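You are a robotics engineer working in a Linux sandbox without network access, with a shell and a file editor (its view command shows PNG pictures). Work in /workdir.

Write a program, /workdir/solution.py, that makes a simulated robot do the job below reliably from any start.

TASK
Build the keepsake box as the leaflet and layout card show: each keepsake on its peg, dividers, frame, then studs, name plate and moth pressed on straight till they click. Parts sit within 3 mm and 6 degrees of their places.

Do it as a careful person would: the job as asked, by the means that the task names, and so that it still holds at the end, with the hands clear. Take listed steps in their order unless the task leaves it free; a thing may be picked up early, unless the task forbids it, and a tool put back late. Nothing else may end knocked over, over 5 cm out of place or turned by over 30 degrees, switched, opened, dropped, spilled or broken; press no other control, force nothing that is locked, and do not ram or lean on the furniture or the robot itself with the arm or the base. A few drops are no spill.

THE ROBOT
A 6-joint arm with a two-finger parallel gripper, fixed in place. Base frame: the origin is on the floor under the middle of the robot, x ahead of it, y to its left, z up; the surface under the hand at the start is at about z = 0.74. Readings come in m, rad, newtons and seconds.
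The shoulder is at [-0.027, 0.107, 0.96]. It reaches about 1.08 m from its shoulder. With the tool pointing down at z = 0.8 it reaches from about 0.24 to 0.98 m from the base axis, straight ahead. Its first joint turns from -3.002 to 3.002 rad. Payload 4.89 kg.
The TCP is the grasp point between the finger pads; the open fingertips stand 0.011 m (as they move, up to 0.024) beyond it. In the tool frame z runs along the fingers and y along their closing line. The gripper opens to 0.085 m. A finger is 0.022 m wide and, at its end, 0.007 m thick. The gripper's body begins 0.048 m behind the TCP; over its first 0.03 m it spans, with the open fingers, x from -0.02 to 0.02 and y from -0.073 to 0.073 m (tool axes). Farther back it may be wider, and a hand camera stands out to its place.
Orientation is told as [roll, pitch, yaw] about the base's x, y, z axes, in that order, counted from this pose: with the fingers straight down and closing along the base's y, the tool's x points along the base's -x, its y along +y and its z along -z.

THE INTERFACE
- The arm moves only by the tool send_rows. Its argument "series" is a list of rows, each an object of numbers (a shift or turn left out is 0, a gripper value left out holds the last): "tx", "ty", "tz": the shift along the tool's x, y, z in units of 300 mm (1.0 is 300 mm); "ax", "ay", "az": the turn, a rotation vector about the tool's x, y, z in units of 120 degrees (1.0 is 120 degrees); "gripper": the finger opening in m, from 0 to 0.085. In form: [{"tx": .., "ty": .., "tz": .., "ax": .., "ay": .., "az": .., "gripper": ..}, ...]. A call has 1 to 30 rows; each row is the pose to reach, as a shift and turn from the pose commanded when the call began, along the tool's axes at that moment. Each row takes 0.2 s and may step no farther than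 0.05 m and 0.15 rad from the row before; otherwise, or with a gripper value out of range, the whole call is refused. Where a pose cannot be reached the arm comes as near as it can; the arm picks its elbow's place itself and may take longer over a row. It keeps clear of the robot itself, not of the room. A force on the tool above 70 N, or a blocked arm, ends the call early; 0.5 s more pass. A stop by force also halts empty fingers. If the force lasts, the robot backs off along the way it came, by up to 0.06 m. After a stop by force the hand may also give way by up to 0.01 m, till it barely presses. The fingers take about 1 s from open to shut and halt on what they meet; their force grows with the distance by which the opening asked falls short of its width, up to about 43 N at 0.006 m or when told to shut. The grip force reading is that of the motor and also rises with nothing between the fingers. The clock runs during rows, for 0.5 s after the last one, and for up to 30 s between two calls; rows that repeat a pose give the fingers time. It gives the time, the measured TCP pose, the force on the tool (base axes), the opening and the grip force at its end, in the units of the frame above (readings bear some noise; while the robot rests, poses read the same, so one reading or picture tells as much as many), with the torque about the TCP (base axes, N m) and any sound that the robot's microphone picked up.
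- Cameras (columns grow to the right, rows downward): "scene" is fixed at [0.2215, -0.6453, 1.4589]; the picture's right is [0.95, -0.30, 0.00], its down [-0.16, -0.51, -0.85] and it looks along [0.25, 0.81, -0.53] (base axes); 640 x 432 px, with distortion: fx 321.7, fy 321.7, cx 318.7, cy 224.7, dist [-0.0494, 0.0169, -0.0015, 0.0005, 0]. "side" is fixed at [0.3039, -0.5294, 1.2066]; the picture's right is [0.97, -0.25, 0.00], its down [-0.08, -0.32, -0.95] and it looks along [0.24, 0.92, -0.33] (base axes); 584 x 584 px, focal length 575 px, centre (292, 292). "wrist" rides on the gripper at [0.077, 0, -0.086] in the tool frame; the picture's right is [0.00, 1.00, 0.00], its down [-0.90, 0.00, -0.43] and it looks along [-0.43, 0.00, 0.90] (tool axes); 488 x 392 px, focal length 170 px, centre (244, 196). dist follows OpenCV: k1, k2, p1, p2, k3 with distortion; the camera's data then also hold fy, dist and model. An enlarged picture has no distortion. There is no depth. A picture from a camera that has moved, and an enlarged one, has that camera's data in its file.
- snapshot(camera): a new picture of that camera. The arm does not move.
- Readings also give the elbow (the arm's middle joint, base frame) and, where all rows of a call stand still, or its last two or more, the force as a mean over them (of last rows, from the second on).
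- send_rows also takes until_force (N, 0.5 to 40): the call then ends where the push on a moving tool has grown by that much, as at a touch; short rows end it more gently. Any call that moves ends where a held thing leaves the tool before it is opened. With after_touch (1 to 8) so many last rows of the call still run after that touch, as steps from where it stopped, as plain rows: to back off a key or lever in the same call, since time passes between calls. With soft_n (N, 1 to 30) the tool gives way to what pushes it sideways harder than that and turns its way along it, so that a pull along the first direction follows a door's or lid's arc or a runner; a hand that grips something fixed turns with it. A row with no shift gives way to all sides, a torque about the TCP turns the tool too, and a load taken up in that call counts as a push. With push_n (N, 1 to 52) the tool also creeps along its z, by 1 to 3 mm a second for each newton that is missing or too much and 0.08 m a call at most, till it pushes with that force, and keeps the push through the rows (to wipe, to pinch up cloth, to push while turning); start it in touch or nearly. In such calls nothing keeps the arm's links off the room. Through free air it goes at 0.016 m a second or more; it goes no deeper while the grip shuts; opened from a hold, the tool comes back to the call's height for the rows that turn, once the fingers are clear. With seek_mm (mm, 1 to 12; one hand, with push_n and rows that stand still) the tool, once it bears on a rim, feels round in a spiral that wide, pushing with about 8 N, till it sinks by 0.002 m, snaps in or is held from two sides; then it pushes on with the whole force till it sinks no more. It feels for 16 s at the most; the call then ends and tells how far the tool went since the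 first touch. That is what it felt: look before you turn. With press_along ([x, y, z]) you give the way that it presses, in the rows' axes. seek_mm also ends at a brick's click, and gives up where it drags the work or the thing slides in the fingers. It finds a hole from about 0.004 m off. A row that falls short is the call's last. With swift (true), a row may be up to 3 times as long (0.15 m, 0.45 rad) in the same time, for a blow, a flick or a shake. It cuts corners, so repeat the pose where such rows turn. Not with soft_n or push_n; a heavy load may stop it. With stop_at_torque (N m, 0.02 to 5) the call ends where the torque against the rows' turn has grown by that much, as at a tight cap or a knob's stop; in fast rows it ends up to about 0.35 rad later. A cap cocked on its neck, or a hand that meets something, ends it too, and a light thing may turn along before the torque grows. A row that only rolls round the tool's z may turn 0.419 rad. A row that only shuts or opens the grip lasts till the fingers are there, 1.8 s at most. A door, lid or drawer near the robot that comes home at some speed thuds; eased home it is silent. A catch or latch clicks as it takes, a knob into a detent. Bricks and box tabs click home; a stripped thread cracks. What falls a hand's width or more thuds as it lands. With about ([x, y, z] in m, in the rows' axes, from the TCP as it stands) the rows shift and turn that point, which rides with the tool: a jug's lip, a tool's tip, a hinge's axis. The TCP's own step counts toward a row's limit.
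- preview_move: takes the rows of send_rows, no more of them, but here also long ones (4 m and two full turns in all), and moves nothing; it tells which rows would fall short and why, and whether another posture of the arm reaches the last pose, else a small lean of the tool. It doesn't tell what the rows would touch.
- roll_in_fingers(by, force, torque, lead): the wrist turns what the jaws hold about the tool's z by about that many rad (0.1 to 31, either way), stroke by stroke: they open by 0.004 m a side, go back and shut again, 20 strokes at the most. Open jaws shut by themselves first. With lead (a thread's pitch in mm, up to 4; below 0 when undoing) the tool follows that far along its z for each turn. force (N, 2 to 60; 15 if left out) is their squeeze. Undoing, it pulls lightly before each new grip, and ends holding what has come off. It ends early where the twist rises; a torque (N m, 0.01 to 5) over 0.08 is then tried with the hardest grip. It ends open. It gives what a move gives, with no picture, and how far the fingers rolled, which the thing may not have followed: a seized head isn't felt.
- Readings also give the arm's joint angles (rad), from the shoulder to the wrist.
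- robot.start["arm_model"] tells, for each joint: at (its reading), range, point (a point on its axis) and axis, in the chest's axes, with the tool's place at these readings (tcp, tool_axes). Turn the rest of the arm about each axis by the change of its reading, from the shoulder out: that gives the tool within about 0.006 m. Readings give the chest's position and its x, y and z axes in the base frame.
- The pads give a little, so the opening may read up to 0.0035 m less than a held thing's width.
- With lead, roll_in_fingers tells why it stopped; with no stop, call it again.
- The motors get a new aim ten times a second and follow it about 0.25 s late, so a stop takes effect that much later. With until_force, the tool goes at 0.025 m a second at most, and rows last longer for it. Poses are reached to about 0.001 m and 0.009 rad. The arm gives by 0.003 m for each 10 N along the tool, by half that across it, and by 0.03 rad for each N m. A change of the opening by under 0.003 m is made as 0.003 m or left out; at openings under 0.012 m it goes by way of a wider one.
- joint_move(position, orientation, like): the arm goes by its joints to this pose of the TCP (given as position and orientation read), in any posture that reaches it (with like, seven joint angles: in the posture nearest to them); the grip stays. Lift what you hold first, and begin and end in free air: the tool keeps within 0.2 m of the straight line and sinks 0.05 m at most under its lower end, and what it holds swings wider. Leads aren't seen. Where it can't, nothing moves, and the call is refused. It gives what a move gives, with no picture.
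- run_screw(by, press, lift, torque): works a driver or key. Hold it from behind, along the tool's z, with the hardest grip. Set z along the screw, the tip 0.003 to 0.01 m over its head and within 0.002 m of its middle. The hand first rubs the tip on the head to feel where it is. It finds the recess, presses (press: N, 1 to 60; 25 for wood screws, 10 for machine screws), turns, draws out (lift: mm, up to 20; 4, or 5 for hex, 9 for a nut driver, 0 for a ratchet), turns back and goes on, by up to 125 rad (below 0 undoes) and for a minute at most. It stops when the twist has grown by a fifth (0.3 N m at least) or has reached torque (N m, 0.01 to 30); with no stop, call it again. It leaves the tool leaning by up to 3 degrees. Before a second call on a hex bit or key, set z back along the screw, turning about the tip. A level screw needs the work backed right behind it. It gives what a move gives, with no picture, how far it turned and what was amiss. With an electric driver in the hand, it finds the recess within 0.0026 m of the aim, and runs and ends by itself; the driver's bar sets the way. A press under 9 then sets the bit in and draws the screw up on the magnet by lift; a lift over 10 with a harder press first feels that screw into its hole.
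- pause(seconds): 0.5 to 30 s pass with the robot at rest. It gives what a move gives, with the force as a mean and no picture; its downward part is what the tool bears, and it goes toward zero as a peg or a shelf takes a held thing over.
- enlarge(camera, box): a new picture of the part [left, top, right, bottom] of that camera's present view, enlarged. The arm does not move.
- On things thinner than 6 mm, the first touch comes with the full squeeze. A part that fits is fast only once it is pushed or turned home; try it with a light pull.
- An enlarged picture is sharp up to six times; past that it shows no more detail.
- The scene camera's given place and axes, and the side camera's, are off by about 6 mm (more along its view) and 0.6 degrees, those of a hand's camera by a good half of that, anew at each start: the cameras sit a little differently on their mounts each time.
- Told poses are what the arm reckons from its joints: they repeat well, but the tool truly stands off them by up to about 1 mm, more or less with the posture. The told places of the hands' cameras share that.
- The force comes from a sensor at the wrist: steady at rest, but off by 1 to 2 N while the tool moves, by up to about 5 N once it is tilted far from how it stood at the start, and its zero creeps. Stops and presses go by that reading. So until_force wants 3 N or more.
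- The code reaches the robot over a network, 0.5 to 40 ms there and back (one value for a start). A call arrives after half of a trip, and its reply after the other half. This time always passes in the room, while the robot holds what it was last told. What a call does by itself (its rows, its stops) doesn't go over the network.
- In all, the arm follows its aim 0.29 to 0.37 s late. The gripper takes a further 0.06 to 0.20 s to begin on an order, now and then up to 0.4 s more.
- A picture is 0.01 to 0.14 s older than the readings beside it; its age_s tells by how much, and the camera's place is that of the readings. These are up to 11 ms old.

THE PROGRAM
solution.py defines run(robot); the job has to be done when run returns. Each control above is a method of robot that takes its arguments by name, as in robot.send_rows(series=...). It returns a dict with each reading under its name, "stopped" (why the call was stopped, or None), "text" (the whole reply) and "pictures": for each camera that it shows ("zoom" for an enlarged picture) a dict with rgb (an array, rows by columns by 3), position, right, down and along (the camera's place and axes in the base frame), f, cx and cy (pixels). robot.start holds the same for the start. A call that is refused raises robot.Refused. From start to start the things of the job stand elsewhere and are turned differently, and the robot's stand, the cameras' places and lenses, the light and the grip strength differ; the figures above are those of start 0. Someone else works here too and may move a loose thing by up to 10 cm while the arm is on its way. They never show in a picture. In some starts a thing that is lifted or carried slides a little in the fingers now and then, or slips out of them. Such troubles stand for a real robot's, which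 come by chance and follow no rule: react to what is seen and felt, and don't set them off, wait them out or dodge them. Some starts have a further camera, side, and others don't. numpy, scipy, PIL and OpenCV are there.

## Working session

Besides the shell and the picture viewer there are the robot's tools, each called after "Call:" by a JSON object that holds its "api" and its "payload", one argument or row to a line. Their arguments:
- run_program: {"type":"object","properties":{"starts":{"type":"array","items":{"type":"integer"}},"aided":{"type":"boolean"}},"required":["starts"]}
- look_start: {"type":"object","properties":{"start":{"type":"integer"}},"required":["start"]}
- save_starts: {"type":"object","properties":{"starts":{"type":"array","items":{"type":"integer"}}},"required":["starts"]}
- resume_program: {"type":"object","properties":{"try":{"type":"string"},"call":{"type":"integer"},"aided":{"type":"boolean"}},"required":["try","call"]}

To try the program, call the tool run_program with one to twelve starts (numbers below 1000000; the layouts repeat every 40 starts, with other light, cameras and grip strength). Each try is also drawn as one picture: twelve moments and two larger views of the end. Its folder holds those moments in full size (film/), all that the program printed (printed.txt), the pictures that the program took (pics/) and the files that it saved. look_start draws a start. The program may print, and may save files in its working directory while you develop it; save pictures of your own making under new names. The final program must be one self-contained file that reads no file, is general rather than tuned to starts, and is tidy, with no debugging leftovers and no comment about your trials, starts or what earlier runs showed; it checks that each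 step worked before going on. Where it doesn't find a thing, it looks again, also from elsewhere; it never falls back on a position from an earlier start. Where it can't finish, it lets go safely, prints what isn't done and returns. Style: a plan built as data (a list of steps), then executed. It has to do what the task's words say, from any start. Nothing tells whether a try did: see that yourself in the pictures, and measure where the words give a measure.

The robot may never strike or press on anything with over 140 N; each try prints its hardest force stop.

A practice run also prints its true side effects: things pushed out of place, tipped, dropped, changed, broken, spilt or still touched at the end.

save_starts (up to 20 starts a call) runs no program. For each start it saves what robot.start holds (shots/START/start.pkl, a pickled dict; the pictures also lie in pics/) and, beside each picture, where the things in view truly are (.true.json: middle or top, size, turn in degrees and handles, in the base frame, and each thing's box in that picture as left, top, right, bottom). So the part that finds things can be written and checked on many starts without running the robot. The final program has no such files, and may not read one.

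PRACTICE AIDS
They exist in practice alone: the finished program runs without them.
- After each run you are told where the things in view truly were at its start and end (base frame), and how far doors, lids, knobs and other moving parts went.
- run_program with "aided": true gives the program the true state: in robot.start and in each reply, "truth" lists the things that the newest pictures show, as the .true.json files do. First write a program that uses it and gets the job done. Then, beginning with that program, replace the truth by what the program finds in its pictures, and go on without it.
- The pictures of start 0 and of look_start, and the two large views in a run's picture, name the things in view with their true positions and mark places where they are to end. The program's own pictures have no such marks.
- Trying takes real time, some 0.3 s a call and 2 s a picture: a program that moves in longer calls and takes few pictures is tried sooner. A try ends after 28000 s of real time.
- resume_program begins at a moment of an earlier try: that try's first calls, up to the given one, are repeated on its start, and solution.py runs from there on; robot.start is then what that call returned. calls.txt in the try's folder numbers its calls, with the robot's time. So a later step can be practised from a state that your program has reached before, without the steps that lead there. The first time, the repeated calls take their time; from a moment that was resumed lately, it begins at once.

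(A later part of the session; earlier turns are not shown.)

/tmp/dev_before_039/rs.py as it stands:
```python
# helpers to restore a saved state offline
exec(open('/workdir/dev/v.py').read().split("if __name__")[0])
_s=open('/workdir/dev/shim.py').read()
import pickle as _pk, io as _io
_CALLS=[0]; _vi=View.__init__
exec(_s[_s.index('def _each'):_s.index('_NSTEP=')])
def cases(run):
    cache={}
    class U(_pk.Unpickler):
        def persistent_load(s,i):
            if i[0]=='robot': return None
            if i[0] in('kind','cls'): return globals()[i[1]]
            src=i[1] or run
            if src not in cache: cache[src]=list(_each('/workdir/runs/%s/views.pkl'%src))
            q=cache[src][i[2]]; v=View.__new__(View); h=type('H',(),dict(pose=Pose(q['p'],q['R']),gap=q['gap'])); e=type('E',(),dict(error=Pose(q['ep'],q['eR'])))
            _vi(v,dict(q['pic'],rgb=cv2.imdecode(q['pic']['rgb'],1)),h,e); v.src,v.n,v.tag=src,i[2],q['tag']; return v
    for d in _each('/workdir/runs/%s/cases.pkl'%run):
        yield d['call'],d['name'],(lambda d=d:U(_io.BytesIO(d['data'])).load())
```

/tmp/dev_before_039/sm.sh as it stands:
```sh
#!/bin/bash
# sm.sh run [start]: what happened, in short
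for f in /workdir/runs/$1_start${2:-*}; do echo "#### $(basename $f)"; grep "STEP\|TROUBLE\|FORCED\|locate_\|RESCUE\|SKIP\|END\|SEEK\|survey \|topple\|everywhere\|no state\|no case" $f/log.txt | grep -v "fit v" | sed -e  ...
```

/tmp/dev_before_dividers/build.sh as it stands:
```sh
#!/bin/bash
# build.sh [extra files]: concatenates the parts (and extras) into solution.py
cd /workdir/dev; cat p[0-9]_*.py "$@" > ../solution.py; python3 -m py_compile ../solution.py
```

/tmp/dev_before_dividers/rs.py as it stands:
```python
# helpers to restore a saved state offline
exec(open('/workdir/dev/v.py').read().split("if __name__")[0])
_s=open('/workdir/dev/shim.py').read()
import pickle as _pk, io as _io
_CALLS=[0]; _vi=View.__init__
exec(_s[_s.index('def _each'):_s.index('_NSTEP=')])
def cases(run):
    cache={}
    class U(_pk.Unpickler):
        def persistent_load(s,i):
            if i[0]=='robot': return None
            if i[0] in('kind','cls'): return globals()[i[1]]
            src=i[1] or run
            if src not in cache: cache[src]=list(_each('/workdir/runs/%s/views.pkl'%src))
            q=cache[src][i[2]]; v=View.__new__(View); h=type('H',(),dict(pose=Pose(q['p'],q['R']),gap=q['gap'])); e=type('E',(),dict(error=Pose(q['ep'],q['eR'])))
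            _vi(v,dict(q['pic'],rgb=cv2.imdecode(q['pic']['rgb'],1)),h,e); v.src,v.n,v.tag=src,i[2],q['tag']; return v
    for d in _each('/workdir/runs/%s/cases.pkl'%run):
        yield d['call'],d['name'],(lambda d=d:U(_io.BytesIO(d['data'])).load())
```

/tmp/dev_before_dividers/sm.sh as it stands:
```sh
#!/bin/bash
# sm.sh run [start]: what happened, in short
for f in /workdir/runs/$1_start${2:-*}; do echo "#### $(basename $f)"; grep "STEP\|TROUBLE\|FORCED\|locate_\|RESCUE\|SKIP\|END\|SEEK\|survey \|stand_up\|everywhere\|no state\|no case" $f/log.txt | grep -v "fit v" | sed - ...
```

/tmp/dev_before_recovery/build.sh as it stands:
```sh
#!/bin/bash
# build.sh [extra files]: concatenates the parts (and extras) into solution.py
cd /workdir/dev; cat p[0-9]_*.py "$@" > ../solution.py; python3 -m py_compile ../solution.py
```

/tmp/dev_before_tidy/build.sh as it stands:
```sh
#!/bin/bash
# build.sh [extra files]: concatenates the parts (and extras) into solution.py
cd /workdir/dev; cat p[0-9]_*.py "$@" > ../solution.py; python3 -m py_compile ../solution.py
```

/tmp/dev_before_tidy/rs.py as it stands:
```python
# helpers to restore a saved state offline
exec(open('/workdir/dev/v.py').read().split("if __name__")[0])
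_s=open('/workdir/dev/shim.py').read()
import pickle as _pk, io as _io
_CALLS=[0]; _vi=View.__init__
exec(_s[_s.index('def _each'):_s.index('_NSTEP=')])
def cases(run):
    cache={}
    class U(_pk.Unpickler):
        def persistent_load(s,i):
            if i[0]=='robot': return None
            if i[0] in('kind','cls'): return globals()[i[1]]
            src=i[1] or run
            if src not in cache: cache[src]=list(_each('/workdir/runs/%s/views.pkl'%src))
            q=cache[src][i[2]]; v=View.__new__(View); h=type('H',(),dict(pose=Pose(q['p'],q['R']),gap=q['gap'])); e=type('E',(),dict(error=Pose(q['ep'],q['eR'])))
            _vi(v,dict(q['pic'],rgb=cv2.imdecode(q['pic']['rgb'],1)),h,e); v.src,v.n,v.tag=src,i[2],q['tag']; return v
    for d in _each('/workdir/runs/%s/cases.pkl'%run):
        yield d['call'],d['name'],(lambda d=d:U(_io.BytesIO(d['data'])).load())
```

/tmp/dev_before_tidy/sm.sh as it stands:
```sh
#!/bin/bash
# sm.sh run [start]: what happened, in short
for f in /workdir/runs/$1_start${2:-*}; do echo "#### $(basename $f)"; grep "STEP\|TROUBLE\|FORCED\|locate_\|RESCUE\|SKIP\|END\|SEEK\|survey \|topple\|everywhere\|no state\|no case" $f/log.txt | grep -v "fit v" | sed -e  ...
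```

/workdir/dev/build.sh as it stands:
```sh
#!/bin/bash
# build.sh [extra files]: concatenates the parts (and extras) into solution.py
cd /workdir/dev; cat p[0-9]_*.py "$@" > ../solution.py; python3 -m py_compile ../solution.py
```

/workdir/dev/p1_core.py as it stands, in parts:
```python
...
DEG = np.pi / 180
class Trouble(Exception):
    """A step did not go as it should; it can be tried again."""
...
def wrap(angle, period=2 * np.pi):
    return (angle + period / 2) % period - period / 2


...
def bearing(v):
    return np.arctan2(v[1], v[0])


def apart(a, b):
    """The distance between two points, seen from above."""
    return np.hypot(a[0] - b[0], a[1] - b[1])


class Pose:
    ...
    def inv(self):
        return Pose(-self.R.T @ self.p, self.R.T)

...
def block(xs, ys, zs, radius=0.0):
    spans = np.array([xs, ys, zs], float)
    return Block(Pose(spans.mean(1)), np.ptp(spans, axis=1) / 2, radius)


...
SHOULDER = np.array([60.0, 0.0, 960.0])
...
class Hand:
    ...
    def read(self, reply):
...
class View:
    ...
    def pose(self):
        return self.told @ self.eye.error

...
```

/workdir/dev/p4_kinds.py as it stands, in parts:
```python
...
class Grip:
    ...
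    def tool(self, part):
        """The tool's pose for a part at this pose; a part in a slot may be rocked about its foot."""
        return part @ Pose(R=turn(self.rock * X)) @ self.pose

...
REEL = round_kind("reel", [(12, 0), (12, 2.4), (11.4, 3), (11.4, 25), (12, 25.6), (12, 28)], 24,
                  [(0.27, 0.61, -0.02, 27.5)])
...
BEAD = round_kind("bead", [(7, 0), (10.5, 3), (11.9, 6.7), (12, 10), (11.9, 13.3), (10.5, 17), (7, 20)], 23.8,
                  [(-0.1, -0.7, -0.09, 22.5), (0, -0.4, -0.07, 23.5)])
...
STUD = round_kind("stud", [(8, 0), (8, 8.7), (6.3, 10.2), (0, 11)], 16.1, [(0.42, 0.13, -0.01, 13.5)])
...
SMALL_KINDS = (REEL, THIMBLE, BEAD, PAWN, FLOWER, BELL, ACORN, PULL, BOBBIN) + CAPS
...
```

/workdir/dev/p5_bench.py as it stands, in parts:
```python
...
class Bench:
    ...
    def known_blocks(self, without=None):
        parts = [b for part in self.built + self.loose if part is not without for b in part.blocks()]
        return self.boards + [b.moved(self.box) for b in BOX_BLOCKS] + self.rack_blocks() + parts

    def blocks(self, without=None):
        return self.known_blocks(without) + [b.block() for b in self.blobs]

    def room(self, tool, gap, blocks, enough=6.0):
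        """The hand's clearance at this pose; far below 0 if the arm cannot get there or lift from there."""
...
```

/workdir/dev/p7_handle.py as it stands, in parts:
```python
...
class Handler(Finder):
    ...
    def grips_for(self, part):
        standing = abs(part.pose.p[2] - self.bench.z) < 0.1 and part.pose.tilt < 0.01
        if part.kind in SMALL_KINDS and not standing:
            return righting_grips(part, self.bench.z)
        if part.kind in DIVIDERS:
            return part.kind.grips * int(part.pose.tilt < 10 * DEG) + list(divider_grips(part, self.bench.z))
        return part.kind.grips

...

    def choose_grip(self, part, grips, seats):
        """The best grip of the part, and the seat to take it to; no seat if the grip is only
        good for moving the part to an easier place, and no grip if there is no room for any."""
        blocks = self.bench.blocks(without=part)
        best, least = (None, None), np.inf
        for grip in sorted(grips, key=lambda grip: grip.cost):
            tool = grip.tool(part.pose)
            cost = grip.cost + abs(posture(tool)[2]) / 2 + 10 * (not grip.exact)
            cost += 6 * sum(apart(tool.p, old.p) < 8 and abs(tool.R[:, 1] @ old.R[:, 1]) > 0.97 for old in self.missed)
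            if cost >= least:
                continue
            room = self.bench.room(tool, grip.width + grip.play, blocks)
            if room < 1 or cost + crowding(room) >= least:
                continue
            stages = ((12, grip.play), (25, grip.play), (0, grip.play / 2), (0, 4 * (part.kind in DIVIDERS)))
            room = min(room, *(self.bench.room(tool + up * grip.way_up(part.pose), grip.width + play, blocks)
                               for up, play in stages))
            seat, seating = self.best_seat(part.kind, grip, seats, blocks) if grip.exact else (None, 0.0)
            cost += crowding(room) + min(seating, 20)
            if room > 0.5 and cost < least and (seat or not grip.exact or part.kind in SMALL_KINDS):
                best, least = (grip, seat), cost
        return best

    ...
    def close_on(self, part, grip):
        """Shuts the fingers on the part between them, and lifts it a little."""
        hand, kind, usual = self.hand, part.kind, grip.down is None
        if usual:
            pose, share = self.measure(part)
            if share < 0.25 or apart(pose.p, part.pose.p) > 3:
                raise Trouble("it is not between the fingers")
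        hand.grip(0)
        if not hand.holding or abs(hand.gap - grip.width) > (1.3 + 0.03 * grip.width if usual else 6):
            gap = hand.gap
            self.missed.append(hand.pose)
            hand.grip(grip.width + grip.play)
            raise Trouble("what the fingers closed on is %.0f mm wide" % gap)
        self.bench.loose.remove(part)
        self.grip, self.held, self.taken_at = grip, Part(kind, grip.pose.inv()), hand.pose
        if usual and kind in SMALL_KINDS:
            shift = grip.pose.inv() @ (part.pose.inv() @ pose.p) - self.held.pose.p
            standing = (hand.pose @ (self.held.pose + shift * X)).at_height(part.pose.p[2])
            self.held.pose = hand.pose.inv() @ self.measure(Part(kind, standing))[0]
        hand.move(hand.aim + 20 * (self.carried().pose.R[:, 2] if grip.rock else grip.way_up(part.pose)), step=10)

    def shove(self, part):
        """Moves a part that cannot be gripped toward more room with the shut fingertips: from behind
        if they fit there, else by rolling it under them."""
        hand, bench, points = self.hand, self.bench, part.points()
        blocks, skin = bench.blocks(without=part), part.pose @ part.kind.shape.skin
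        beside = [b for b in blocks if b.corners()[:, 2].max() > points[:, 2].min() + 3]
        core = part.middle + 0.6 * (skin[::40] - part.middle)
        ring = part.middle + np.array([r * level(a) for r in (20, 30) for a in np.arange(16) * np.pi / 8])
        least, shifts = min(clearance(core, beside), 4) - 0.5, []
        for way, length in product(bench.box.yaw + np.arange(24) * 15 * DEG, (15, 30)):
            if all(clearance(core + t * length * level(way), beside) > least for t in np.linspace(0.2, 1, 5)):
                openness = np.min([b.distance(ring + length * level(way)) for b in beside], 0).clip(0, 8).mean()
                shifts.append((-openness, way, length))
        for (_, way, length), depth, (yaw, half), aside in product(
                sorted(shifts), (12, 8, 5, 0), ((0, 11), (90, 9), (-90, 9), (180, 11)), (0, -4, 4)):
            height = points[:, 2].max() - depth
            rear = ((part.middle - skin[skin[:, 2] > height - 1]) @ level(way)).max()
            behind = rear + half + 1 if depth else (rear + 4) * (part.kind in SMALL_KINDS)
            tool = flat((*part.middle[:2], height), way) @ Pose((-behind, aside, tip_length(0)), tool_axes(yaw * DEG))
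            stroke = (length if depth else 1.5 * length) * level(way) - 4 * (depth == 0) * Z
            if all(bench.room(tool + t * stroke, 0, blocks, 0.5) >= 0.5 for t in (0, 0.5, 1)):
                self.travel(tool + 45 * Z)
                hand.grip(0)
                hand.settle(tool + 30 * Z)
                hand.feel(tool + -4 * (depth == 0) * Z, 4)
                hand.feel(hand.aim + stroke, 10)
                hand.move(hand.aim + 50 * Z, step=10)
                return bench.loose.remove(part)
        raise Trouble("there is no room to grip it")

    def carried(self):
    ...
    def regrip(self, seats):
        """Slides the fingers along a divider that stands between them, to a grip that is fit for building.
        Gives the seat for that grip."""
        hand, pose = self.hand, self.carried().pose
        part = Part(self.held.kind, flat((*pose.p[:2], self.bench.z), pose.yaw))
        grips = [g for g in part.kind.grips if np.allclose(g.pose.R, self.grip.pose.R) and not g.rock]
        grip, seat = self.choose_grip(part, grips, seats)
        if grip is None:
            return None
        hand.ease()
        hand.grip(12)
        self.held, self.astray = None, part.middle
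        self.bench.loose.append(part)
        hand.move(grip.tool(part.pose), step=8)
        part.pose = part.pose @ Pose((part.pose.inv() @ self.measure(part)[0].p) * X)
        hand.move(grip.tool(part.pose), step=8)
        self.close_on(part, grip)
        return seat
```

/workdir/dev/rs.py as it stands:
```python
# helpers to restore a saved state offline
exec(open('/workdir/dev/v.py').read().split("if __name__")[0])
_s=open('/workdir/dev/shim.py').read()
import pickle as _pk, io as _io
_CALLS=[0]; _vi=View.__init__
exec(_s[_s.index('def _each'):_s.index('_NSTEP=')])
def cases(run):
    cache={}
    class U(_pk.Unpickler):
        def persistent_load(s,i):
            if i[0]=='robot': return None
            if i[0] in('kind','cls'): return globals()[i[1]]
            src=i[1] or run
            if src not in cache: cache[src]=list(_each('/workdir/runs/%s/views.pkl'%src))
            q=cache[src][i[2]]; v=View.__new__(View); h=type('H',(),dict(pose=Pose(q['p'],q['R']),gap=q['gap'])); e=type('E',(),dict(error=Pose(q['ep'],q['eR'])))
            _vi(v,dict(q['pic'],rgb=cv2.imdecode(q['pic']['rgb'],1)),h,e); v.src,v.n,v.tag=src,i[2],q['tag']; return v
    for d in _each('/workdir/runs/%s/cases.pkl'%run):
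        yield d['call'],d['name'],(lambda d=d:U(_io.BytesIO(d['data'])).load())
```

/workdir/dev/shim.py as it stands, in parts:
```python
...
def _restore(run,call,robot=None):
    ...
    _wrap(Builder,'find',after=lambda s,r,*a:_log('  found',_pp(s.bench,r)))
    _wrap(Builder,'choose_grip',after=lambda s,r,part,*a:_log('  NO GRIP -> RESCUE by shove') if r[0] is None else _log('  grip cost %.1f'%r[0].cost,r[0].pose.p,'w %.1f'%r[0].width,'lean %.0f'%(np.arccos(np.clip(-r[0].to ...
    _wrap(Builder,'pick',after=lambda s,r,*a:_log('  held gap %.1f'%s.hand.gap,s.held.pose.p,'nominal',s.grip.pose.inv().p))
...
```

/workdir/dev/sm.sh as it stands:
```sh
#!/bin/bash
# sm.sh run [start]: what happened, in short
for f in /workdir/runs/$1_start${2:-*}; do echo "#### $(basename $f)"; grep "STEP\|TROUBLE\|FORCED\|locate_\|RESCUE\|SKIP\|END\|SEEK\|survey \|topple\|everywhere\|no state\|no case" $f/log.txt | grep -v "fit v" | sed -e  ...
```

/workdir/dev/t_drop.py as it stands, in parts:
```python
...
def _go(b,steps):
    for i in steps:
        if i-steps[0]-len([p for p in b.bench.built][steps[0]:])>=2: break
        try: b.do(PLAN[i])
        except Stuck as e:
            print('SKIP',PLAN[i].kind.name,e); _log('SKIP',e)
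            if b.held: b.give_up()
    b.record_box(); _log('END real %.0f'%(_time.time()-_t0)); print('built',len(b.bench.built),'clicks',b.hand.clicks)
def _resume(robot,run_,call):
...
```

```bash
cd /workdir && cat dev/p6_look.py; grep -n "BOX_BLOCKS" -A8 dev/p2_box.py | head -30
```

```text
# ---------------------------------------------------------------- moving about and looking

CALIBRATION_VIEWS = (((0, -40, 330), (90, 0, 0)), ((30, 0, 300), (10, 0, 22)), ((-30, 0, 300), (10, 10, -22)),
                     ((0, -30, 300), (90, -15, 0)), ((30, 0, 300), (170, 10, 22)), ((-30, 0, 300), (170, 0, -22)),
                     ((0, -20, 220), (90, 5, 0)))
TILES = ((-135, -60), (-405, -60), (-405, 200), (-135, 200), (135, 200), (405, 200), (405, -60), (135, -60))
TILE, BOX_PATCH = (350, 330), (290, 250)


@dataclass
class Record:
    """How a patch of the table looked, to tell later on what has changed there."""
    sheet: Sheet
    view: View


class Scout:
    """Carries the hand over the table and finds things with its camera."""

    def __init__(self, robot):
        self.hand = Hand(robot)
        self.eye = Eye(robot, self.hand)
        self.bench = self.held = self.box_record = self.tile_records = None

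    def travel(self, goal, gap=None):
        """Goes up, over everything on the way, and down to the goal."""
        hand = self.hand
        points = hand_points(round(max(hand.gap, gap or 0)))[::5]
        if self.held:
            points = np.vstack([points] + [b.skin(6) for b in self.held.blocks()])
        ends = [hand.aim, goal]
        for _ in range(3):
            line = path(*ends, 12)
            lack = 12 - self.bench.headroom(np.vstack([pose @ points for pose in ends[:1] + line]))
            if lack < 1:
                break
            low = min(pose.p[2] for pose in ends)
            line = [pose.at_height(low) for pose in ends[:1] + line]
            cruise = low + 12 - self.bench.headroom(np.vstack([pose @ points for pose in line]))
            ends = [within_reach(pose.at_height(max(pose.p[2], cruise))) for pose in ends]
        step = 25 if self.held else 40
        if ends[0].p[2] > hand.aim.p[2] + 1:
            hand.move(ends[0], step=step)
        hand.move(ends[1], ends[1], goal, step=step, gap=gap)

    def travel_round(self, goal):
        """Carries the held part to the goal by a way that does not cross the box."""
        box, held = self.bench.box, self.held
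        points = np.vstack([hand_points(round(self.hand.gap))[::5], held.corners()])
        start, end = (box.inv() @ (pose @ held.pose.p) for pose in (self.hand.aim, goal))
        stations = [np.array((x, y, end[2])) for x, y in product((-150, end[0], 150), (-130, end[1], 108))]
        tools = [goal + box.R @ (station - end) for station in stations]
        usable = [i for i, tool in enumerate(tools) if reachable(tool) and self.bench.headroom(tool @ points) > 8]

        def cost(way):
            line = [start, *(stations[i] for i in way), end]
            return sum(apart(a, b) * (1 + 30 * (np.abs(np.linspace(a, b, 40)[:, :2]) < (120, 100)).all(1).mean()) + 1
                       for a, b in zip(line, line[1:]))

        for i in min((way for n in range(4) for way in permutations(usable, n)), key=cost):
            self.travel(tools[i])
        self.travel(goal)

    def vantages(self, point, height, margin):
        """Tool poses from which the camera sees the point from about this height, the plainest first."""
        blocks = self.bench.blocks()
        others = [b for b in blocks if b.distance(point + 10 * Z) > 0]
        outward = bearing(point - SHOULDER)
        choices = sorted(product(range(-150, 151, 30), (0, 15, 30), (0.3, 0.5, 0.7), (0, 50, 120)),
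                         key=lambda c: abs(c[0]) / 60 + c[1] / 30 + 6 * c[2] + c[3] / 20)
        for yaw, lean, slant, higher in choices:
            way = outward + yaw * DEG
            sight = (height + higher) * (Z - slant * level(way))
            tool = camera_at(point + sight, tool_axes(way, lean * DEG))
            if (clearance(point + np.linspace(12, 100, 20)[:, None] * sight / sight[2], others) > margin
                    and self.bench.room(tool, WIDEST, blocks, 15) >= 15):
                yield tool
        yield within_reach(camera_at(point + HIGH * Z, tool_axes(outward)))

    def look_from_above(self, point, height):
        self.travel(next(self.vantages(point, height, 9)), WIDEST)

    def look_all_round(self, point, height, radius, count=4):
        """Views of the point from directions that lie far apart."""
        tools = list(self.vantages(point, height, 2))
        sights = unit(np.array([tool @ CAMERA.p for tool in tools]) - point)
        chosen = [0]
        for _ in range(count - 1):
            spread = np.linalg.norm(sights[:, None] - sights[chosen], axis=2).min(1)
            chosen.append(np.argmax(spread - np.linspace(0, 0.25, len(tools))))
        views = []
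        for i in sorted(set(chosen), key=lambda i: posture(tools[i])[2]):
            self.travel(tools[i], WIDEST)
            views.append(self.eye.near(point + 10 * Z, radius))
        return views

    def record(self, middle, size):
        """Takes a picture of a patch of the table from straight above it."""
        box = self.bench.box
        self.travel(within_reach(camera_at(middle + box.R @ (0, -30, HIGH), tool_axes(box.yaw + np.pi / 2))), WIDEST)
        sheet = Sheet(Pose(middle + 10 * Z, box.R), size, 1.0)
        return Record(sheet, self.eye.close(Block(sheet.pose, np.array((*size, 0)) / 2).corners()))

    def record_box(self):
        self.box_record = self.record(self.bench.box.p, BOX_PATCH)

    def get_bearings(self):
        """Finds the box, and from several views of it how the camera sits."""
        hand, eye = self.hand, self.eye
        box = find_box(hand, eye)
        views = []
        for place, (yaw, lean, side) in CALIBRATION_VIEWS:
            hand.move(camera_at(box @ place, tool_axes(box.yaw + yaw * DEG, lean * DEG, side * DEG)))
            views.append(eye.close(box @ BOX_CORNERS))
        box = calibrate(eye, views, box)
        hand.move(camera_at(box @ (0, -30, HIGH), tool_axes(box.yaw + np.pi / 2)))
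        view = eye.wide()
        ring = view.project(box @ np.array(list(product(range(-150, 151, 5), (-130, 130), (0,)))))
        self.bench = Bench(box, np.median(tones(view.sample(ring)[view.sees(ring)]), axis=0))

    def survey(self):
        """Looks over the whole table, tile by tile."""
        records, wide = [], []
        for x, y in TILES:
            records.append(self.record(self.bench.box @ (x, y, 0), TILE))
            wide.append(self.eye.wide())
        self.bench.map_out(wide)
        if self.bench.rack:
            self.look_at_rack()
        for record in records:
            self.bench.scan(record.view, record.sheet.pose.p, TILE)
        self.tile_records = self.tile_records or records

    def look_round(self, point):
        """Looks again at what stands within a hand's length of the point."""
        self.look_from_above(point, 340)
        self.bench.scan(self.eye.near(point, 150), point, (300, 300))

    def search_table(self, kind):
        """Looks closely at the small things that are most like this kind, till one turns out to be it."""
        bench = self.bench
        for _ in range(10):
            likely = [b for b in bench.blobs if kind not in b.is_not and kind.unlikeness(b) < 5]
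            if not likely:
                break
            point = min(likely, key=kind.unlikeness).pose.p
            self.look_from_above(point - 10 * Z, 190)
            bench.scan(self.eye.near(point, 85), point, (170, 170))
            blob = min(bench.blobs, key=lambda b: apart(b.pose.p, point), default=None)
            if blob is None or apart(blob.pose.p, point) > 14:
                self.look_round(point - 10 * Z)
                continue
            part = recognise(self.eye.near(blob.pose.p, 42), blob, kind, bench.z)
            if part:
                bench.blobs.remove(blob)
                bench.loose.append(part)
                return part
            blob.is_not.add(kind)
        return None

    def look_at_rack(self):
        """Renews the list of dividers that stand in the rack."""
        bench = self.bench
        views = self.look_all_round(bench.rack.p + 30 * Z, 230, 125, 3)
        rack, share = best_fit(views, RACK_TOP, around(bench.rack, 4), SLIDE_AND_TURN, (5, 2.5, 1.2))
        bench.rack = rack if share > 0.3 else bench.rack
        bench.loose = [part for part in bench.loose if part.kind not in DIVIDERS]
        for y in RACK_SLOTS:
            seeds = [bench.rack @ Pose((dx, y + dy, 5)) for dx, dy in ((0, 0), (0, -4), (0, 4), (-5, 0), (5, 0))]
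            fits = [(kind, *best_fit(views, kind.shape, seeds, SLIDE_AND_TURN, (4, 2.5, 1.2))) for kind in DIVIDERS]
            kind, pose, share = max(fits, key=lambda f: f[2] + 0.3 * both_ends(views, Part(*f[:2])))
            if share > 0.25:
                bench.loose.append(Part(kind, pose))

    def search_rack(self, kind):
        bench = self.bench
        if bench.rack:
            self.look_at_rack()
            self.look_round(bench.rack.p)
        return min((part for part in bench.loose if part.kind is kind),
                   key=lambda part: apart(part.pose.p, SHOULDER), default=None)

    def search_frame(self, kind):
        for part in self.bench.loose:
            if part.kind is kind:
                self.look_from_above(part.pose.p, 300)
                view = self.eye.near(part.pose.p, 175)
                part.pose, share = best_fit([view], kind.shape, around(part.pose, 5), SLIDE_AND_TURN, (7, 4, 2))
                self.bench.scan(view, part.pose.p, (340, 340))
                if share > 0.5:
                    return part
        return None


def both_ends(views, part):
    """The share of a divider's less well seen end that shows as an edge."""
    shares = []
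    for side in (-1, 1):
        x = side * part.kind.blocks[0].half[0]
        end = Wire([((x, 0, 3), (x, 0, 30), side * X)], key=part.kind.shape.key, pitch=1.5)
        matches = [Match(view, end, part.pose, 2.0) for view in views]
        close = sum((np.abs(m.misses(part.pose)) < 1.6).sum() for m in matches)
        shares.append(close / (1 + sum(m.seen for m in matches)))
    return min(shares)


def recognise(view, blob, kind, table):
    """The part that the blob is, if a close view shows it to be of this kind."""
    start, scores = blob.pose.at_height(table), {}
    for other in SMALL_KINDS:
        if other.unlikeness(blob) < 5:
            seeds = [start @ flat((0, 0, 0), yaw) for yaw in other.yaws] or [start]
            pose, _ = best_fit([view], other.shape, seeds, other.freedom, (5, 3, 1.5))
            pose, share = fine_fit(view, other.shape, pose, other.freedom)
            scores[other] = (share - 0.08 * other.unlikeness(blob), pose)
    if kind not in scores or scores[kind][0] < max(0.3, max(s for s, _ in scores.values()) - 0.1):
        return None
    pose = scores[kind][1]
    if kind is PLATE:
        pose = max((pose, pose @ flat((0, 0, 0), np.pi)), key=lambda way: lettering_score(view, way))
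    return Part(kind, pose)


185:BOX_BLOCKS = (BOX_WALLS + [block((-111, 111), (-91, 91), (0, FLOOR))] +
186-              [block((-61, 61), (s * 91, s * 105), (0, 9)) for s in (-1, 1)] +
187-              [block((s * 111, s * 125), (-41, 41), (0, 9)) for s in (-1, 1)] +
188-              [post(x, y, 2.5, (RIM, PIN_TOP)) for x, y in PINS] +
189-              [post(x, y, 2.5, (FLOOR, PEG_TOP)) for x, y in PEGS])
190-PEG = lathe([(2.5, -8.5), (2.5, -1.5), (1.5, 0)], key=(0, 0, -1), pitch=0.4, above=-7)
191-PIN = lathe([(2.5, -8.5), (2.5, -1.5), (1.5, 0)], key=(1, 0, -1), pitch=0.4, above=-6)
192-HIGH = 410.0
193-
```

```bash
cd /workdir && cat > /tmp/d1.py <<'EOF'
exec(open('/workdir/dev/rs.py').read())
import pickle
out={}
for run,call,kind in (('041_start170',121,REEL),('041_start170',432,BEAD),('041_start160',999,STUD)):
    b,d=_restore(run,call); B=b.bench
    part=[p for p in B.loose if p.kind is kind][-1]
    print(run,call,B.box.inv()@part.middle,part.middle,part.pose.tilt/DEG,'dist',apart(part.middle,SHOULDER),'box yaw',B.box.yaw/DEG,'bearing',bearing(part.middle-SHOULDER)/DEG)
    for bl in B.blobs:
        if apart(bl.pose.p,part.middle)<70: print('  blob',B.box.inv()@bl.pose.p,bl.size,bl.tone)
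    for p in B.loose+B.built:
        if p is not part and apart(p.middle,part.middle)<150: print('  part',p.kind.name,B.box.inv()@p.middle,wrap(p.pose.yaw-B.box.yaw)/DEG, p.pose.inv()@part.middle)
    blocks=B.blocks(without=part); G=list(b.grips_for(part))
    r=np.array([B.room(g.tool(part.pose),g.width+g.play,blocks) for g in G])
    print('  grips',len(G),'unreach',(r<-90).sum(),'best',np.sort(r)[-8:])
    blocks=B.known_blocks(without=part)
    r=np.array([B.room(g.tool(part.pose),g.width+g.play,blocks) for g in G])
    print('  without blobs best',np.sort(r)[-8:])
EOF
time python3 /tmp/d1.py
```

```text
041_start170 121 [197.77  82.05  14.  ] [816.77 325.44 754.94] 8.537736462515939e-07 dist 823.7770238996538 box yaw -44.907429244687805 bearing 23.269799546882435
  blob [224.25  86.23  10.  ] [23.43 22.12] [-0.56  0.03 -0.  ]
  part short divider [262.25  66.76  20.5 ] -0.0512663702141378 [-64.49  15.23   9.  ]
  part long divider [262.32 101.86  20.5 ] -0.037929707841708016 [-64.53 -19.85   9.  ]
  part short divider [262.32 136.82  20.5 ] -0.03200466933306001 [-64.52 -54.8    9.  ]
  part long divider [262.34 171.84  20.5 ] -0.005174431838285895 [-64.55 -89.79   9.  ]
  grips 1152 unreach 258 best [-0.87 -0.87 -0.87 -0.87 -0.87 -0.87 -0.86 -0.86]
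  without blobs best [1.29 1.29 1.3  1.3  2.7  2.7  2.77 2.77]
041_start170 432 [83.58 57.69 18.08] [718.69 388.8  759.02] 72.68058145052008 dist 764.8792112043395 box yaw -44.907429244687805 bearing 30.551860172840847
  part reel [197.59  81.91  14.  ] 63.6605135854778 [-72.29  91.42  18.08]
  part thimble [-0.23 51.11 17.5 ] -165.0 [-82.66  15.34  12.08]
  grips 16848 unreach 3530 best [-6.85 -6.85 -6.61 -6.61 -6.59 -6.59 -6.33 -6.33]
  without blobs best [-6.85 -6.85 -6.61 -6.61 -6.59 -6.59 -6.33 -6.33]
041_start160 999 [-151.65  110.3    15.81] [518.85 661.83 755.62] 1.405223149249727 dist 805.3370425186844 box yaw -45.14620810581461 bearing 55.266253210454956
  blob [-159.7   132.28   10.  ] [28.54 26.12] [ 0.25  0.61 -0.04]
  blob [-145.55   91.38   10.  ] [25.37 23.76] [ 0.34  0.64 -0.04]
  part reel [-63.4   51.84  20.  ] 90.03282750146666 [58.51 88.21  9.81]
  part pawn [-63.04   0.37  20.5 ] -74.96717249853332 [-129.15  -57.07    9.81]
  part stud [-99.95  80.67  55.  ] -149.99999999999997 [ 29.96 -51.5  -33.69]
  grips 7578 unreach 2030 best [2.15 2.15 2.76 2.76 2.76 2.76 2.77 2.77]
  without blobs best [6. 6. 6. 6. 6. 6. 6. 6.]
real	1m53.950s
user	1m52.152s
sys	0m0.420s
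```

```bash
cd /workdir && cp -r dev /tmp/dev_before_042 && python3 - <<'EOF'
import re
def sub(f,a,b):
    s=open(f).read(); assert s.count(a)==1,(f,a,s.count(a)); open(f,'w').write(s.replace(a,b))
sub('dev/p5_bench.py','''    def blocks(self, without=None):
        return self.known_blocks(without) + [b.block() for b in self.blobs]
''','''    def blocks(self, without=None, beyond=0.0):
        """All that is in the way, but for one part and the unnamed things within `beyond` of it."""
        blobs = [b for b in self.blobs if without is None or apart(b.pose.p, without.middle) >= beyond]
        return self.known_blocks(without) + [b.block() for b in blobs]
''')
sub('dev/p7_handle.py','''    def choose_grip(self, part, grips, seats):
        """The best grip of the part, and the seat to take it to; no seat if the grip is only
        good for moving the part to an easier place, and no grip if there is no room for any."""
        blocks = self.bench.blocks(without=part)
''','''    def choose_grip(self, part, grips, seats, by_feel=False):
        """The best grip of the part, and the seat to take it to; no seat if the grip is only
        good for moving the part to an easier place, and no grip if there is no room for any.
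        `by_feel` leaves its unnamed neighbours, which may be low or mere shadows, to the sense of touch."""
        blocks = self.bench.blocks(without=part, beyond=40 * by_feel)
''')
sub('dev/p7_handle.py','''        if they fit there, else by rolling it under them."""''','''        if they fit there, else by rolling it under them. False if there is no room for that either."""''')
sub('dev/p7_handle.py','''        for (_, way, length), depth, (yaw, half), aside in product(
                sorted(shifts), (12, 8, 5, 0), ((0, 11), (90, 9), (-90, 9), (180, 11)), (0, -4, 4)):
''','''        touches = ((12, 1), (8, 1), (5, 1), (0, part.kind in SMALL_KINDS), (0, 0))
        for (_, way, length), (depth, back), (yaw, half), aside in product(
                sorted(shifts), touches, ((0, 11), (90, 9), (-90, 9), (180, 11)), (0, -4, 4)):
''')
sub('dev/p7_handle.py','''            behind = rear + half + 1 if depth else (rear + 4) * (part.kind in SMALL_KINDS)
''','''            behind = back * (rear + (half + 1 if depth else 4))
''')
sub('dev/p7_handle.py','''                return bench.loose.remove(part)
        raise Trouble("there is no room to grip it")
''','''                bench.loose.remove(part)
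                return True
        return False
''')
sub('dev/p8_build.py','''            if grip is None:
                return self.shove(part)
''','''            if grip is None:
                if self.shove(part):
                    return None
                grip, seat = self.choose_grip(part, self.grips_for(part), seats, by_feel=True)
            if grip is None:
                raise Trouble("there is no room to grip it")
''')
EOF
cat dev/t_goon.py; echo ----; cat dev/t_3.py | head -30; grep -n "free_hand\|STEP" runs/041_start170/log.txt | sed -n '1,6p;16,22p'; grep -n "free_hand" runs/041_start160/log.txt | awk -F'[][|]' '$2>950' | head -3
```

```text
    def run(robot):
        b=Builder(_Robot(robot)); b.get_bearings(); b.survey()
        for step in PLAN:
            try: b.do(step)
            except Stuck as e: print('SKIP',step.kind.name,e); _log('SKIP',e)
            except Trouble as e: print('ABORT',e); break
        b.travel(b.hand.aim.at_height(b.bench.z+250)); _log('END real %.0f'%(_time.time()-_t0)); print('built',len(b.bench.built),'clicks',b.hand.clicks)
----
def _dropper2(step,rng):
    place=step.place; done=[0]
    def w(self,seat):
        if done[0]: return place(self,seat)
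        done[0]=1; h=self.hand; held=self.held; phase=rng.choice(['rack','way','way','way','rest','rest'])
        rest=(seat@Pose((0,9,RIM-FLOOR))+18*Z)@held.pose.inv()
        pts=np.vstack([hand_points(round(h.gap+20))[::5]]+[b.skin(6) for b in held.blocks()])
        if phase=='rest': tool=rest
        else:
            line=path(h.aim,rest,12); tool=line[int(len(line)*rng.uniform(0.1,1))] if phase=='way' else line[0]
            tool=tool.at_height(rest.p[2]+(20 if phase=='way' else -20)); tool=tool+max(0,12-self.bench.headroom(tool@pts))*Z
        tool=Pose(tool.p,tool.R@turn(rng.normal()*3*DEG*X))
        self.travel(tool); _log('  FORCED DROP',phase,'at',_pp(self.bench,self.carried()))
        h.grip(min(85,h.gap+30)); h.move(h.aim+25*Z); h.grip(0); h.holding=False
        raise Trouble('forced drop')
    step.place=w
def run(robot):
    b=Builder(_Robot(robot)); b.get_bearings(); b.survey()
    rng=np.random.default_rng(int(abs(b.bench.box.p[0])*10))
    for i in (9,10,11,12): _dropper2(PLAN[i],rng)
    try:
        for i in range(13): b.do(PLAN[i])
    except Stuck as e: print('STUCK',e); _log('SKIP',e); b.give_up()
    b.record_box(); _log('END real %.0f'%(_time.time()-_t0)); print('built',len(b.bench.built))
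20:[51|65] == STEP 0 reel real 62
42:[71|94]    free_hand
58:[121|186]    free_hand
66:[143|228]    free_hand
74:[165|270]    free_hand
82:[187|312]    free_hand
186:[409|714]    free_hand
194:[432|754]    free_hand
202:[455|824]    free_hand
210:[478|894]    free_hand
218:[501|964]    free_hand
226:[524|1033]    free_hand
234:[548|1105]    free_hand
607:[976|1709]    free_hand
616:[999|1750]    free_hand
625:[1021|1813]    free_hand
```

```bash
cd /workdir && python3 - <<'EOF'
def sub(f,a,b):
    s=open(f).read(); assert s.count(a)==1,(f,a,s.count(a)); open(f,'w').write(s.replace(a,b))
sub('dev/p7_handle.py','''        touches = ((12, 1), (8, 1), (5, 1), (0, part.kind in SMALL_KINDS), (0, 0))
        for (_, way, length), (depth, back), (yaw, half), aside in product(
                sorted(shifts), touches, ((0, 11), (90, 9), (-90, 9), (180, 11)), (0, -4, 4)):
''','''        facings = ((0, 11), (90, 9), (-90, 9), (180, 11))
        for run_up, (_, way, length), depth, (yaw, half), aside in product(
                (1, 0) if part.kind in SMALL_KINDS else (0,), sorted(shifts), (12, 8, 5, 0), facings, (0, -4, 4)):
''')
sub('dev/p7_handle.py','''            behind = back * (rear + (half + 1 if depth else 4))
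''','''            behind = rear + half + 1 if depth else run_up * (rear + 4)
''')
EOF
cat > dev/t_r.py <<'EOF'
def run(robot):
    t=robot.start['time_s']
    run_,call,_=min([('041_start170',121,186),('041_start170',432,754),('041_start160',999,1750)],key=lambda c:abs(c[2]-t))
    b,i=_resume(robot,run_,call); _go(b,[i])
EOF
bash dev/build.sh shim.py t_drop.py t_r.py
```

```text
(no output)
```

Call:
{"api": "resume_program", "payload": {
  "try": "041_start170",
  "call": 121
}}

```text
start 170: the program ran to its end; ended at 397 s after 112 calls; force stops 0; side effects: none; picture: runs/042_start170/film.png
truly, at the start (base frame, m): long divider middle [0.876, 0.294, 0.76], turned -45.0 degrees; short divider middle [0.851, 0.269, 0.76], turned -45.0 degrees; long divider middle [0.925, 0.343, 0.76], turned -45.0 degrees; short divider middle [0.901, 0.319, 0.76], turned -45.0 degrees; red thread reel middle [0.947, 0.392, 0.754], turned -125.0 degrees; silver thimble middle [0.856, 0.207, 0.752], turned -158.0 degrees; blue melon bead middle [0.433, 0.409, 0.75], turned -119.0 degrees; chess pawn middle [0.756, 0.058, 0.755], turned 76.0 degrees; clay flower middle [0.651, 0.231, 0.751], turned 143.0 degrees; brass bell middle [0.713, 0.267, 0.754], turned 48.0 degrees; wooden acorn middle [0.862, 0.097, 0.754], turned -21.0 degrees; china drawer pull middle [0.733, 0.48, 0.752], turned 127.0 degrees; green thread bobbin middle [0.795, 0.447, 0.75], turned 160.0 degrees; face frame middle [0.381, 0.547, 0.746], turned -138.0 degrees; corner stud middle [0.36, 0.759, 0.745], turned 53.0 degrees; corner stud middle [0.628, 0.581, 0.745], turned -159.0 degrees
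truly, at the end (base frame, m): long divider middle [0.876, 0.294, 0.761], turned -45.0 degrees; short divider middle [0.851, 0.269, 0.761], turned -45.0 degrees; long divider middle [0.925, 0.343, 0.76], turned -45.0 degrees; short divider middle [0.901, 0.319, 0.76], turned -45.0 degrees; red thread reel middle [0.609, 0.488, 0.76], turned -60.0 degrees; silver thimble middle [0.856, 0.207, 0.752], turned -158.0 degrees; blue melon bead middle [0.433, 0.409, 0.75], turned -119.0 degrees; chess pawn middle [0.756, 0.058, 0.755], turned 76.0 degrees; clay flower middle [0.651, 0.231, 0.751], turned 143.0 degrees; brass bell middle [0.713, 0.267, 0.754], turned 48.0 degrees; wooden acorn middle [0.862, 0.097, 0.754], turned -21.0 degrees; china drawer pull middle [0.733, 0.48, 0.752], turned 127.0 degrees; green thread bobbin middle [0.795, 0.447, 0.75], turned 160.0 degrees; face frame middle [0.381, 0.547, 0.746], turned -138.0 degrees; corner stud middle [0.36, 0.759, 0.745], turned 53.0 degrees; corner stud middle [0.628, 0.581, 0.745], turned -159.0 degrees
reel: resumed
built 1 clicks 0
```

Call:
{"api": "resume_program", "payload": {
  "try": "041_start170",
  "call": 432
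}}

```text
start 170: the program ran to its end; ended at 1003 s after 115 calls; force stops 0; side effects: none; picture: runs/043_start170/film.png
truly, at the start (base frame, m): long divider middle [0.876, 0.294, 0.76], turned -45.0 degrees; short divider middle [0.851, 0.269, 0.76], turned -45.0 degrees; long divider middle [0.925, 0.343, 0.76], turned -45.0 degrees; short divider middle [0.901, 0.319, 0.76], turned -45.0 degrees; red thread reel middle [0.947, 0.392, 0.754], turned -125.0 degrees; silver thimble middle [0.856, 0.207, 0.752], turned -158.0 degrees; blue melon bead middle [0.433, 0.409, 0.75], turned -119.0 degrees; chess pawn middle [0.756, 0.058, 0.755], turned 76.0 degrees; clay flower middle [0.651, 0.231, 0.751], turned 143.0 degrees; brass bell middle [0.713, 0.267, 0.754], turned 48.0 degrees; wooden acorn middle [0.862, 0.097, 0.754], turned -21.0 degrees; china drawer pull middle [0.733, 0.48, 0.752], turned 127.0 degrees; green thread bobbin middle [0.795, 0.447, 0.75], turned 160.0 degrees; face frame middle [0.381, 0.547, 0.746], turned -138.0 degrees; corner stud middle [0.36, 0.759, 0.745], turned 53.0 degrees; corner stud middle [0.628, 0.581, 0.745], turned -159.0 degrees
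truly, at the end (base frame, m): long divider middle [0.876, 0.294, 0.761], turned -45.0 degrees; short divider middle [0.851, 0.269, 0.761], turned -45.0 degrees; long divider middle [0.925, 0.343, 0.76], turned -45.0 degrees; short divider middle [0.901, 0.319, 0.76], turned -45.0 degrees; red thread reel middle [0.816, 0.325, 0.754], turned -123.0 degrees; silver thimble middle [0.654, 0.443, 0.758], turned -129.0 degrees; blue melon bead middle [0.7, 0.398, 0.756], turned 172.0 degrees; chess pawn middle [0.756, 0.058, 0.755], turned 76.0 degrees; clay flower middle [0.651, 0.231, 0.751], turned 143.0 degrees; brass bell middle [0.713, 0.267, 0.754], turned 48.0 degrees; wooden acorn middle [0.862, 0.097, 0.754], turned -21.0 degrees; china drawer pull middle [0.733, 0.48, 0.752], turned 127.0 degrees; green thread bobbin middle [0.795, 0.447, 0.75], turned 160.0 degrees; face frame middle [0.381, 0.547, 0.746], turned -138.0 degrees; corner stud middle [0.36, 0.759, 0.745], turned 53.0 degrees; corner stud middle [0.628, 0.581, 0.745], turned -159.0 degrees
bead: resumed
built 2 clicks 0
```

Call:
{"api": "resume_program", "payload": {
  "try": "041_start160",
  "call": 999
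}}

```text
start 160: the program crashed; ended at 1789 s after 22 calls; force stops 0; side effects: none; picture: runs/044_start160/film.png
truly, at the start (base frame, m): long divider middle [0.805, 0.364, 0.76], turned -45.0 degrees; short divider middle [0.781, 0.339, 0.76], turned -45.0 degrees; long divider middle [0.855, 0.414, 0.76], turned -45.0 degrees; short divider middle [0.83, 0.389, 0.76], turned -45.0 degrees; red thread reel middle [0.786, 0.106, 0.754], turned -2.0 degrees; silver thimble middle [0.763, 0.279, 0.752], turned -10.0 degrees; blue melon bead middle [0.617, 0.189, 0.75], turned 100.0 degrees; chess pawn middle [0.56, 0.285, 0.755], turned -172.0 degrees; clay flower middle [0.702, 0.268, 0.751], turned -169.0 degrees; brass bell middle [0.656, 0.347, 0.754], turned -34.0 degrees; wooden acorn middle [0.697, 0.595, 0.754], turned -41.0 degrees; china drawer pull middle [0.796, 0.171, 0.752], turned -158.0 degrees; green thread bobbin middle [0.694, 0.126, 0.75], turned -178.0 degrees; face frame middle [0.27, 0.699, 0.746], turned 54.0 degrees; corner stud middle [0.366, 0.842, 0.745], turned 40.0 degrees; corner stud middle [0.636, 0.637, 0.745], turned -133.0 degrees
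truly, at the end (base frame, m): long divider middle [0.565, 0.495, 0.761], turned -45.0 degrees; short divider middle [0.525, 0.499, 0.761], turned 45.0 degrees; long divider middle [0.529, 0.459, 0.761], turned -45.0 degrees; short divider middle [0.57, 0.454, 0.761], turned 45.0 degrees; red thread reel middle [0.539, 0.559, 0.76], turned 52.0 degrees; silver thimble middle [0.584, 0.514, 0.757], turned 16.0 degrees; blue melon bead middle [0.629, 0.468, 0.756], turned 126.0 degrees; chess pawn middle [0.502, 0.522, 0.76], turned -139.0 degrees; clay flower middle [0.547, 0.477, 0.757], turned -149.0 degrees; brass bell middle [0.593, 0.432, 0.76], turned -61.0 degrees; wooden acorn middle [0.466, 0.486, 0.759], turned -35.0 degrees; china drawer pull middle [0.511, 0.441, 0.758], turned 18.0 degrees; green thread bobbin middle [0.557, 0.396, 0.756], turned 60.0 degrees; face frame middle [0.548, 0.477, 0.784], turned -45.0 degrees; corner stud middle [0.366, 0.842, 0.745], turned 40.0 degrees; corner stud middle [0.533, 0.605, 0.796], turned -105.0 degrees
stud: resumed
Traceback (most recent call last):
  File "solution.py", line 2444, in run
    b,i=_resume(robot,run_,call); _go(b,[i])
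                                  ~~~^^^^^^^
  File "solution.py", line 2422, in _go
    try: b.do(PLAN[i])
         ~~~~^^^^^^^^^
  File "solution.py", line 2327, in w
    try: r=f(self,*a,**k)
           ~^^^^^^^^^^^^^
  File "solution.py", line 2031, in do
    part = self.attempt(step)
  File "solution.py", line 2053, in attempt
    grip, seat = self.choose_grip(part, self.grips_for(part), seats, by_feel=True)
                 ~~~~~~~~~~~~~~~~^^^^^^^^^^^^^^^^^^^^^^^^^^^^^^^^^^^^^^^^^^^^^^^^^
  File "solution.py", line 2331, in w
    if after: after(self,r,*a,**k)
              ~~~~~^^^^^^^^^^^^^^^
TypeError: <lambda>() got an unexpected keyword argument 'by_feel'
```

```bash
cd /workdir; bash dev/sm.sh 042; bash dev/sm.sh 043; bash dev/sm.sh 044 | head -30
```

```text
#### 042_start170
[121] == STEP 0 reel
[140] locate_small v5-8 [198. 82. 14.] tilt 179 pit 0 yaw 84 score 0.8 cpu 4
[143] NO GRIP -> RESCUE by shove
[169] locate_small v15-18 [170. 84. 15.] tilt 178 pit 2 yaw 64 score 0.8 cpu 4
[171] NO GRIP -> RESCUE by shove
[197] locate_small v25-28 [179. 91. 37.] tilt 47 pit -0 yaw 85 score -1.0 cpu 4
[206] locate_small v29-32 [150. 73. 14.] tilt 180 pit 0 yaw 87 score 0.8 cpu 2
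[233] END
#### 043_start170
[432] == STEP 2 bead
[452] locate_small v5-8 [84. 58. 18.] tilt 106 pit 2 yaw 91 score 0.8 cpu 4
[455] NO GRIP -> RESCUE by shove
[484] locate_small v15-18 [82. 44. 18.] tilt 90 pit -1 yaw 98 score 0.9 cpu 4
[487] grip 12.1 w 23.9 lean 0 play 5 RESCUE then 60 -> tilt 30
[520] locate_small v26-29 [217. 6. 10.] tilt 179 pit 0 yaw 66 score 0.9 cpu 2
[547] END
#### 044_start160
[999] == STEP 15 stud
[1019] locate_small v5-8 [-152. 111. 16.] tilt 1 pit -1 yaw 66 score 0.5 cpu 2
[1019] locate_small v5-8 [-152. 111. 16.] tilt 1 pit -1 yaw 86 score 0.5 cpu 2
[1021] NO GRIP -> RESCUE by shove
```

```bash
cd /workdir && sed -i "s/_wrap(Builder,'choose_grip',after=lambda s,r,part,\*a:/_wrap(Builder,'choose_grip',after=lambda s,r,part,*a,**k:/" dev/shim.py && grep -c "part,\*a,\*\*k" dev/shim.py && bash dev/build.sh shim.py t_drop.py t_r.py
```

```text
1
```

Call:
{"api": "resume_program", "payload": {
  "try": "041_start160",
  "call": 999
}}

```text
start 160: the program ran to its end; ended at 1913 s after 87 calls; force stops 0; side effects: none; picture: runs/045_start160/film.png
truly, at the start (base frame, m): long divider middle [0.805, 0.364, 0.76], turned -45.0 degrees; short divider middle [0.781, 0.339, 0.76], turned -45.0 degrees; long divider middle [0.855, 0.414, 0.76], turned -45.0 degrees; short divider middle [0.83, 0.389, 0.76], turned -45.0 degrees; red thread reel middle [0.786, 0.106, 0.754], turned -2.0 degrees; silver thimble middle [0.763, 0.279, 0.752], turned -10.0 degrees; blue melon bead middle [0.617, 0.189, 0.75], turned 100.0 degrees; chess pawn middle [0.56, 0.285, 0.755], turned -172.0 degrees; clay flower middle [0.702, 0.268, 0.751], turned -169.0 degrees; brass bell middle [0.656, 0.347, 0.754], turned -34.0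 degrees; wooden acorn middle [0.697, 0.595, 0.754], turned -41.0 degrees; china drawer pull middle [0.796, 0.171, 0.752], turned -158.0 degrees; green thread bobbin middle [0.694, 0.126, 0.75], turned -178.0 degrees; face frame middle [0.27, 0.699, 0.746], turned 54.0 degrees; corner stud middle [0.366, 0.842, 0.745], turned 40.0 degrees; corner stud middle [0.636, 0.637, 0.745], turned -133.0 degrees
truly, at the end (base frame, m): long divider middle [0.566, 0.495, 0.761], turned -45.0 degrees; short divider middle [0.525, 0.499, 0.761], turned 45.0 degrees; long divider middle [0.53, 0.459, 0.761], turned -45.0 degrees; short divider middle [0.57, 0.454, 0.761], turned 45.0 degrees; red thread reel middle [0.539, 0.559, 0.76], turned 52.0 degrees; silver thimble middle [0.584, 0.514, 0.757], turned 16.0 degrees; blue melon bead middle [0.629, 0.469, 0.756], turned 126.0 degrees; chess pawn middle [0.502, 0.522, 0.76], turned -139.0 degrees; clay flower middle [0.547, 0.477, 0.757], turned -149.0 degrees; brass bell middle [0.593, 0.432, 0.76], turned -61.0 degrees; wooden acorn middle [0.466, 0.486, 0.759], turned -35.0 degrees; china drawer pull middle [0.511, 0.441, 0.758], turned 18.0 degrees; green thread bobbin middle [0.557, 0.396, 0.756], turned 60.0 degrees; face frame middle [0.548, 0.478, 0.784], turned -45.0 degrees; corner stud middle [0.366, 0.842, 0.745], turned 40.0 degrees; corner stud middle [0.534, 0.605, 0.796], turned -105.0 degrees
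stud: resumed
built 16 clicks 2
```

```bash
cd /workdir && bash dev/build.sh; bash dev/sm.sh 045 | head -30
```

```text
#### 045_start160
[999] == STEP 15 stud
[1019] locate_small v5-8 [-152. 111. 16.] tilt 2 pit -1 yaw 85 score 0.5 cpu 2
[1019] locate_small v5-8 [-152. 111. 16.] tilt 2 pit -1 yaw 84 score 0.5 cpu 2
[1021] NO GRIP -> RESCUE by shove
[1021] grip 1.7 w 16.3 lean 0 play 12 RESCUE then 0 -> tilt 2
[1051] locate_small v16-19 [-219. 105. 5.] tilt 1 pit 1 yaw 86 score 0.6 cpu 2
[1086] END
```

```bash
cd /workdir && awk 'length>120' solution.py | wc -l; wc -l solution.py; grep -n "open(\|pickle\|_log\|start [0-9]\|trial\|debug\|TODO" solution.py | head; tail -18 solution.py
```

```text
0
2269 solution.py
676:            trial = nudged(box, x[6:10] @ STAY_LEVEL)
677:            return np.concatenate([m.misses(trial) - x[10] for m in matches])
1538:    def score(trials):
1539:        axes = Rotation.from_euler("xyz", trials[:, 3:]).as_matrix()
1540:        placed = trials[:, None, :3] + points @ axes.transpose(0, 2, 1)
1543:            sight = view.pose.p - trials[:, :3]
1552:        trials = middle + random.uniform(-1, 1, (24000, 6)) * extent
1554:            best = trials[np.argsort(-score(trials))[:60]]
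1555:            trials = np.r_[best, best.repeat(40, 0) + size * random.normal(size=(2400, 6)) * (14, 14, 10, *steps)]


def run(robot):
    builder, left = Builder(robot), list(PLAN)
    try:
        builder.get_bearings()
        builder.survey()
        while left:
            builder.do(left[0])
            left.pop(0)
        builder.record_box()
        print("The keepsake box is built.")
    except Exception as reason:
        builder.give_up()
        names = ", ".join(step.kind.name for step in left)
        print("Stopped, as %s. Not done: %s." % (reason, names or "taking the hand away"))
```

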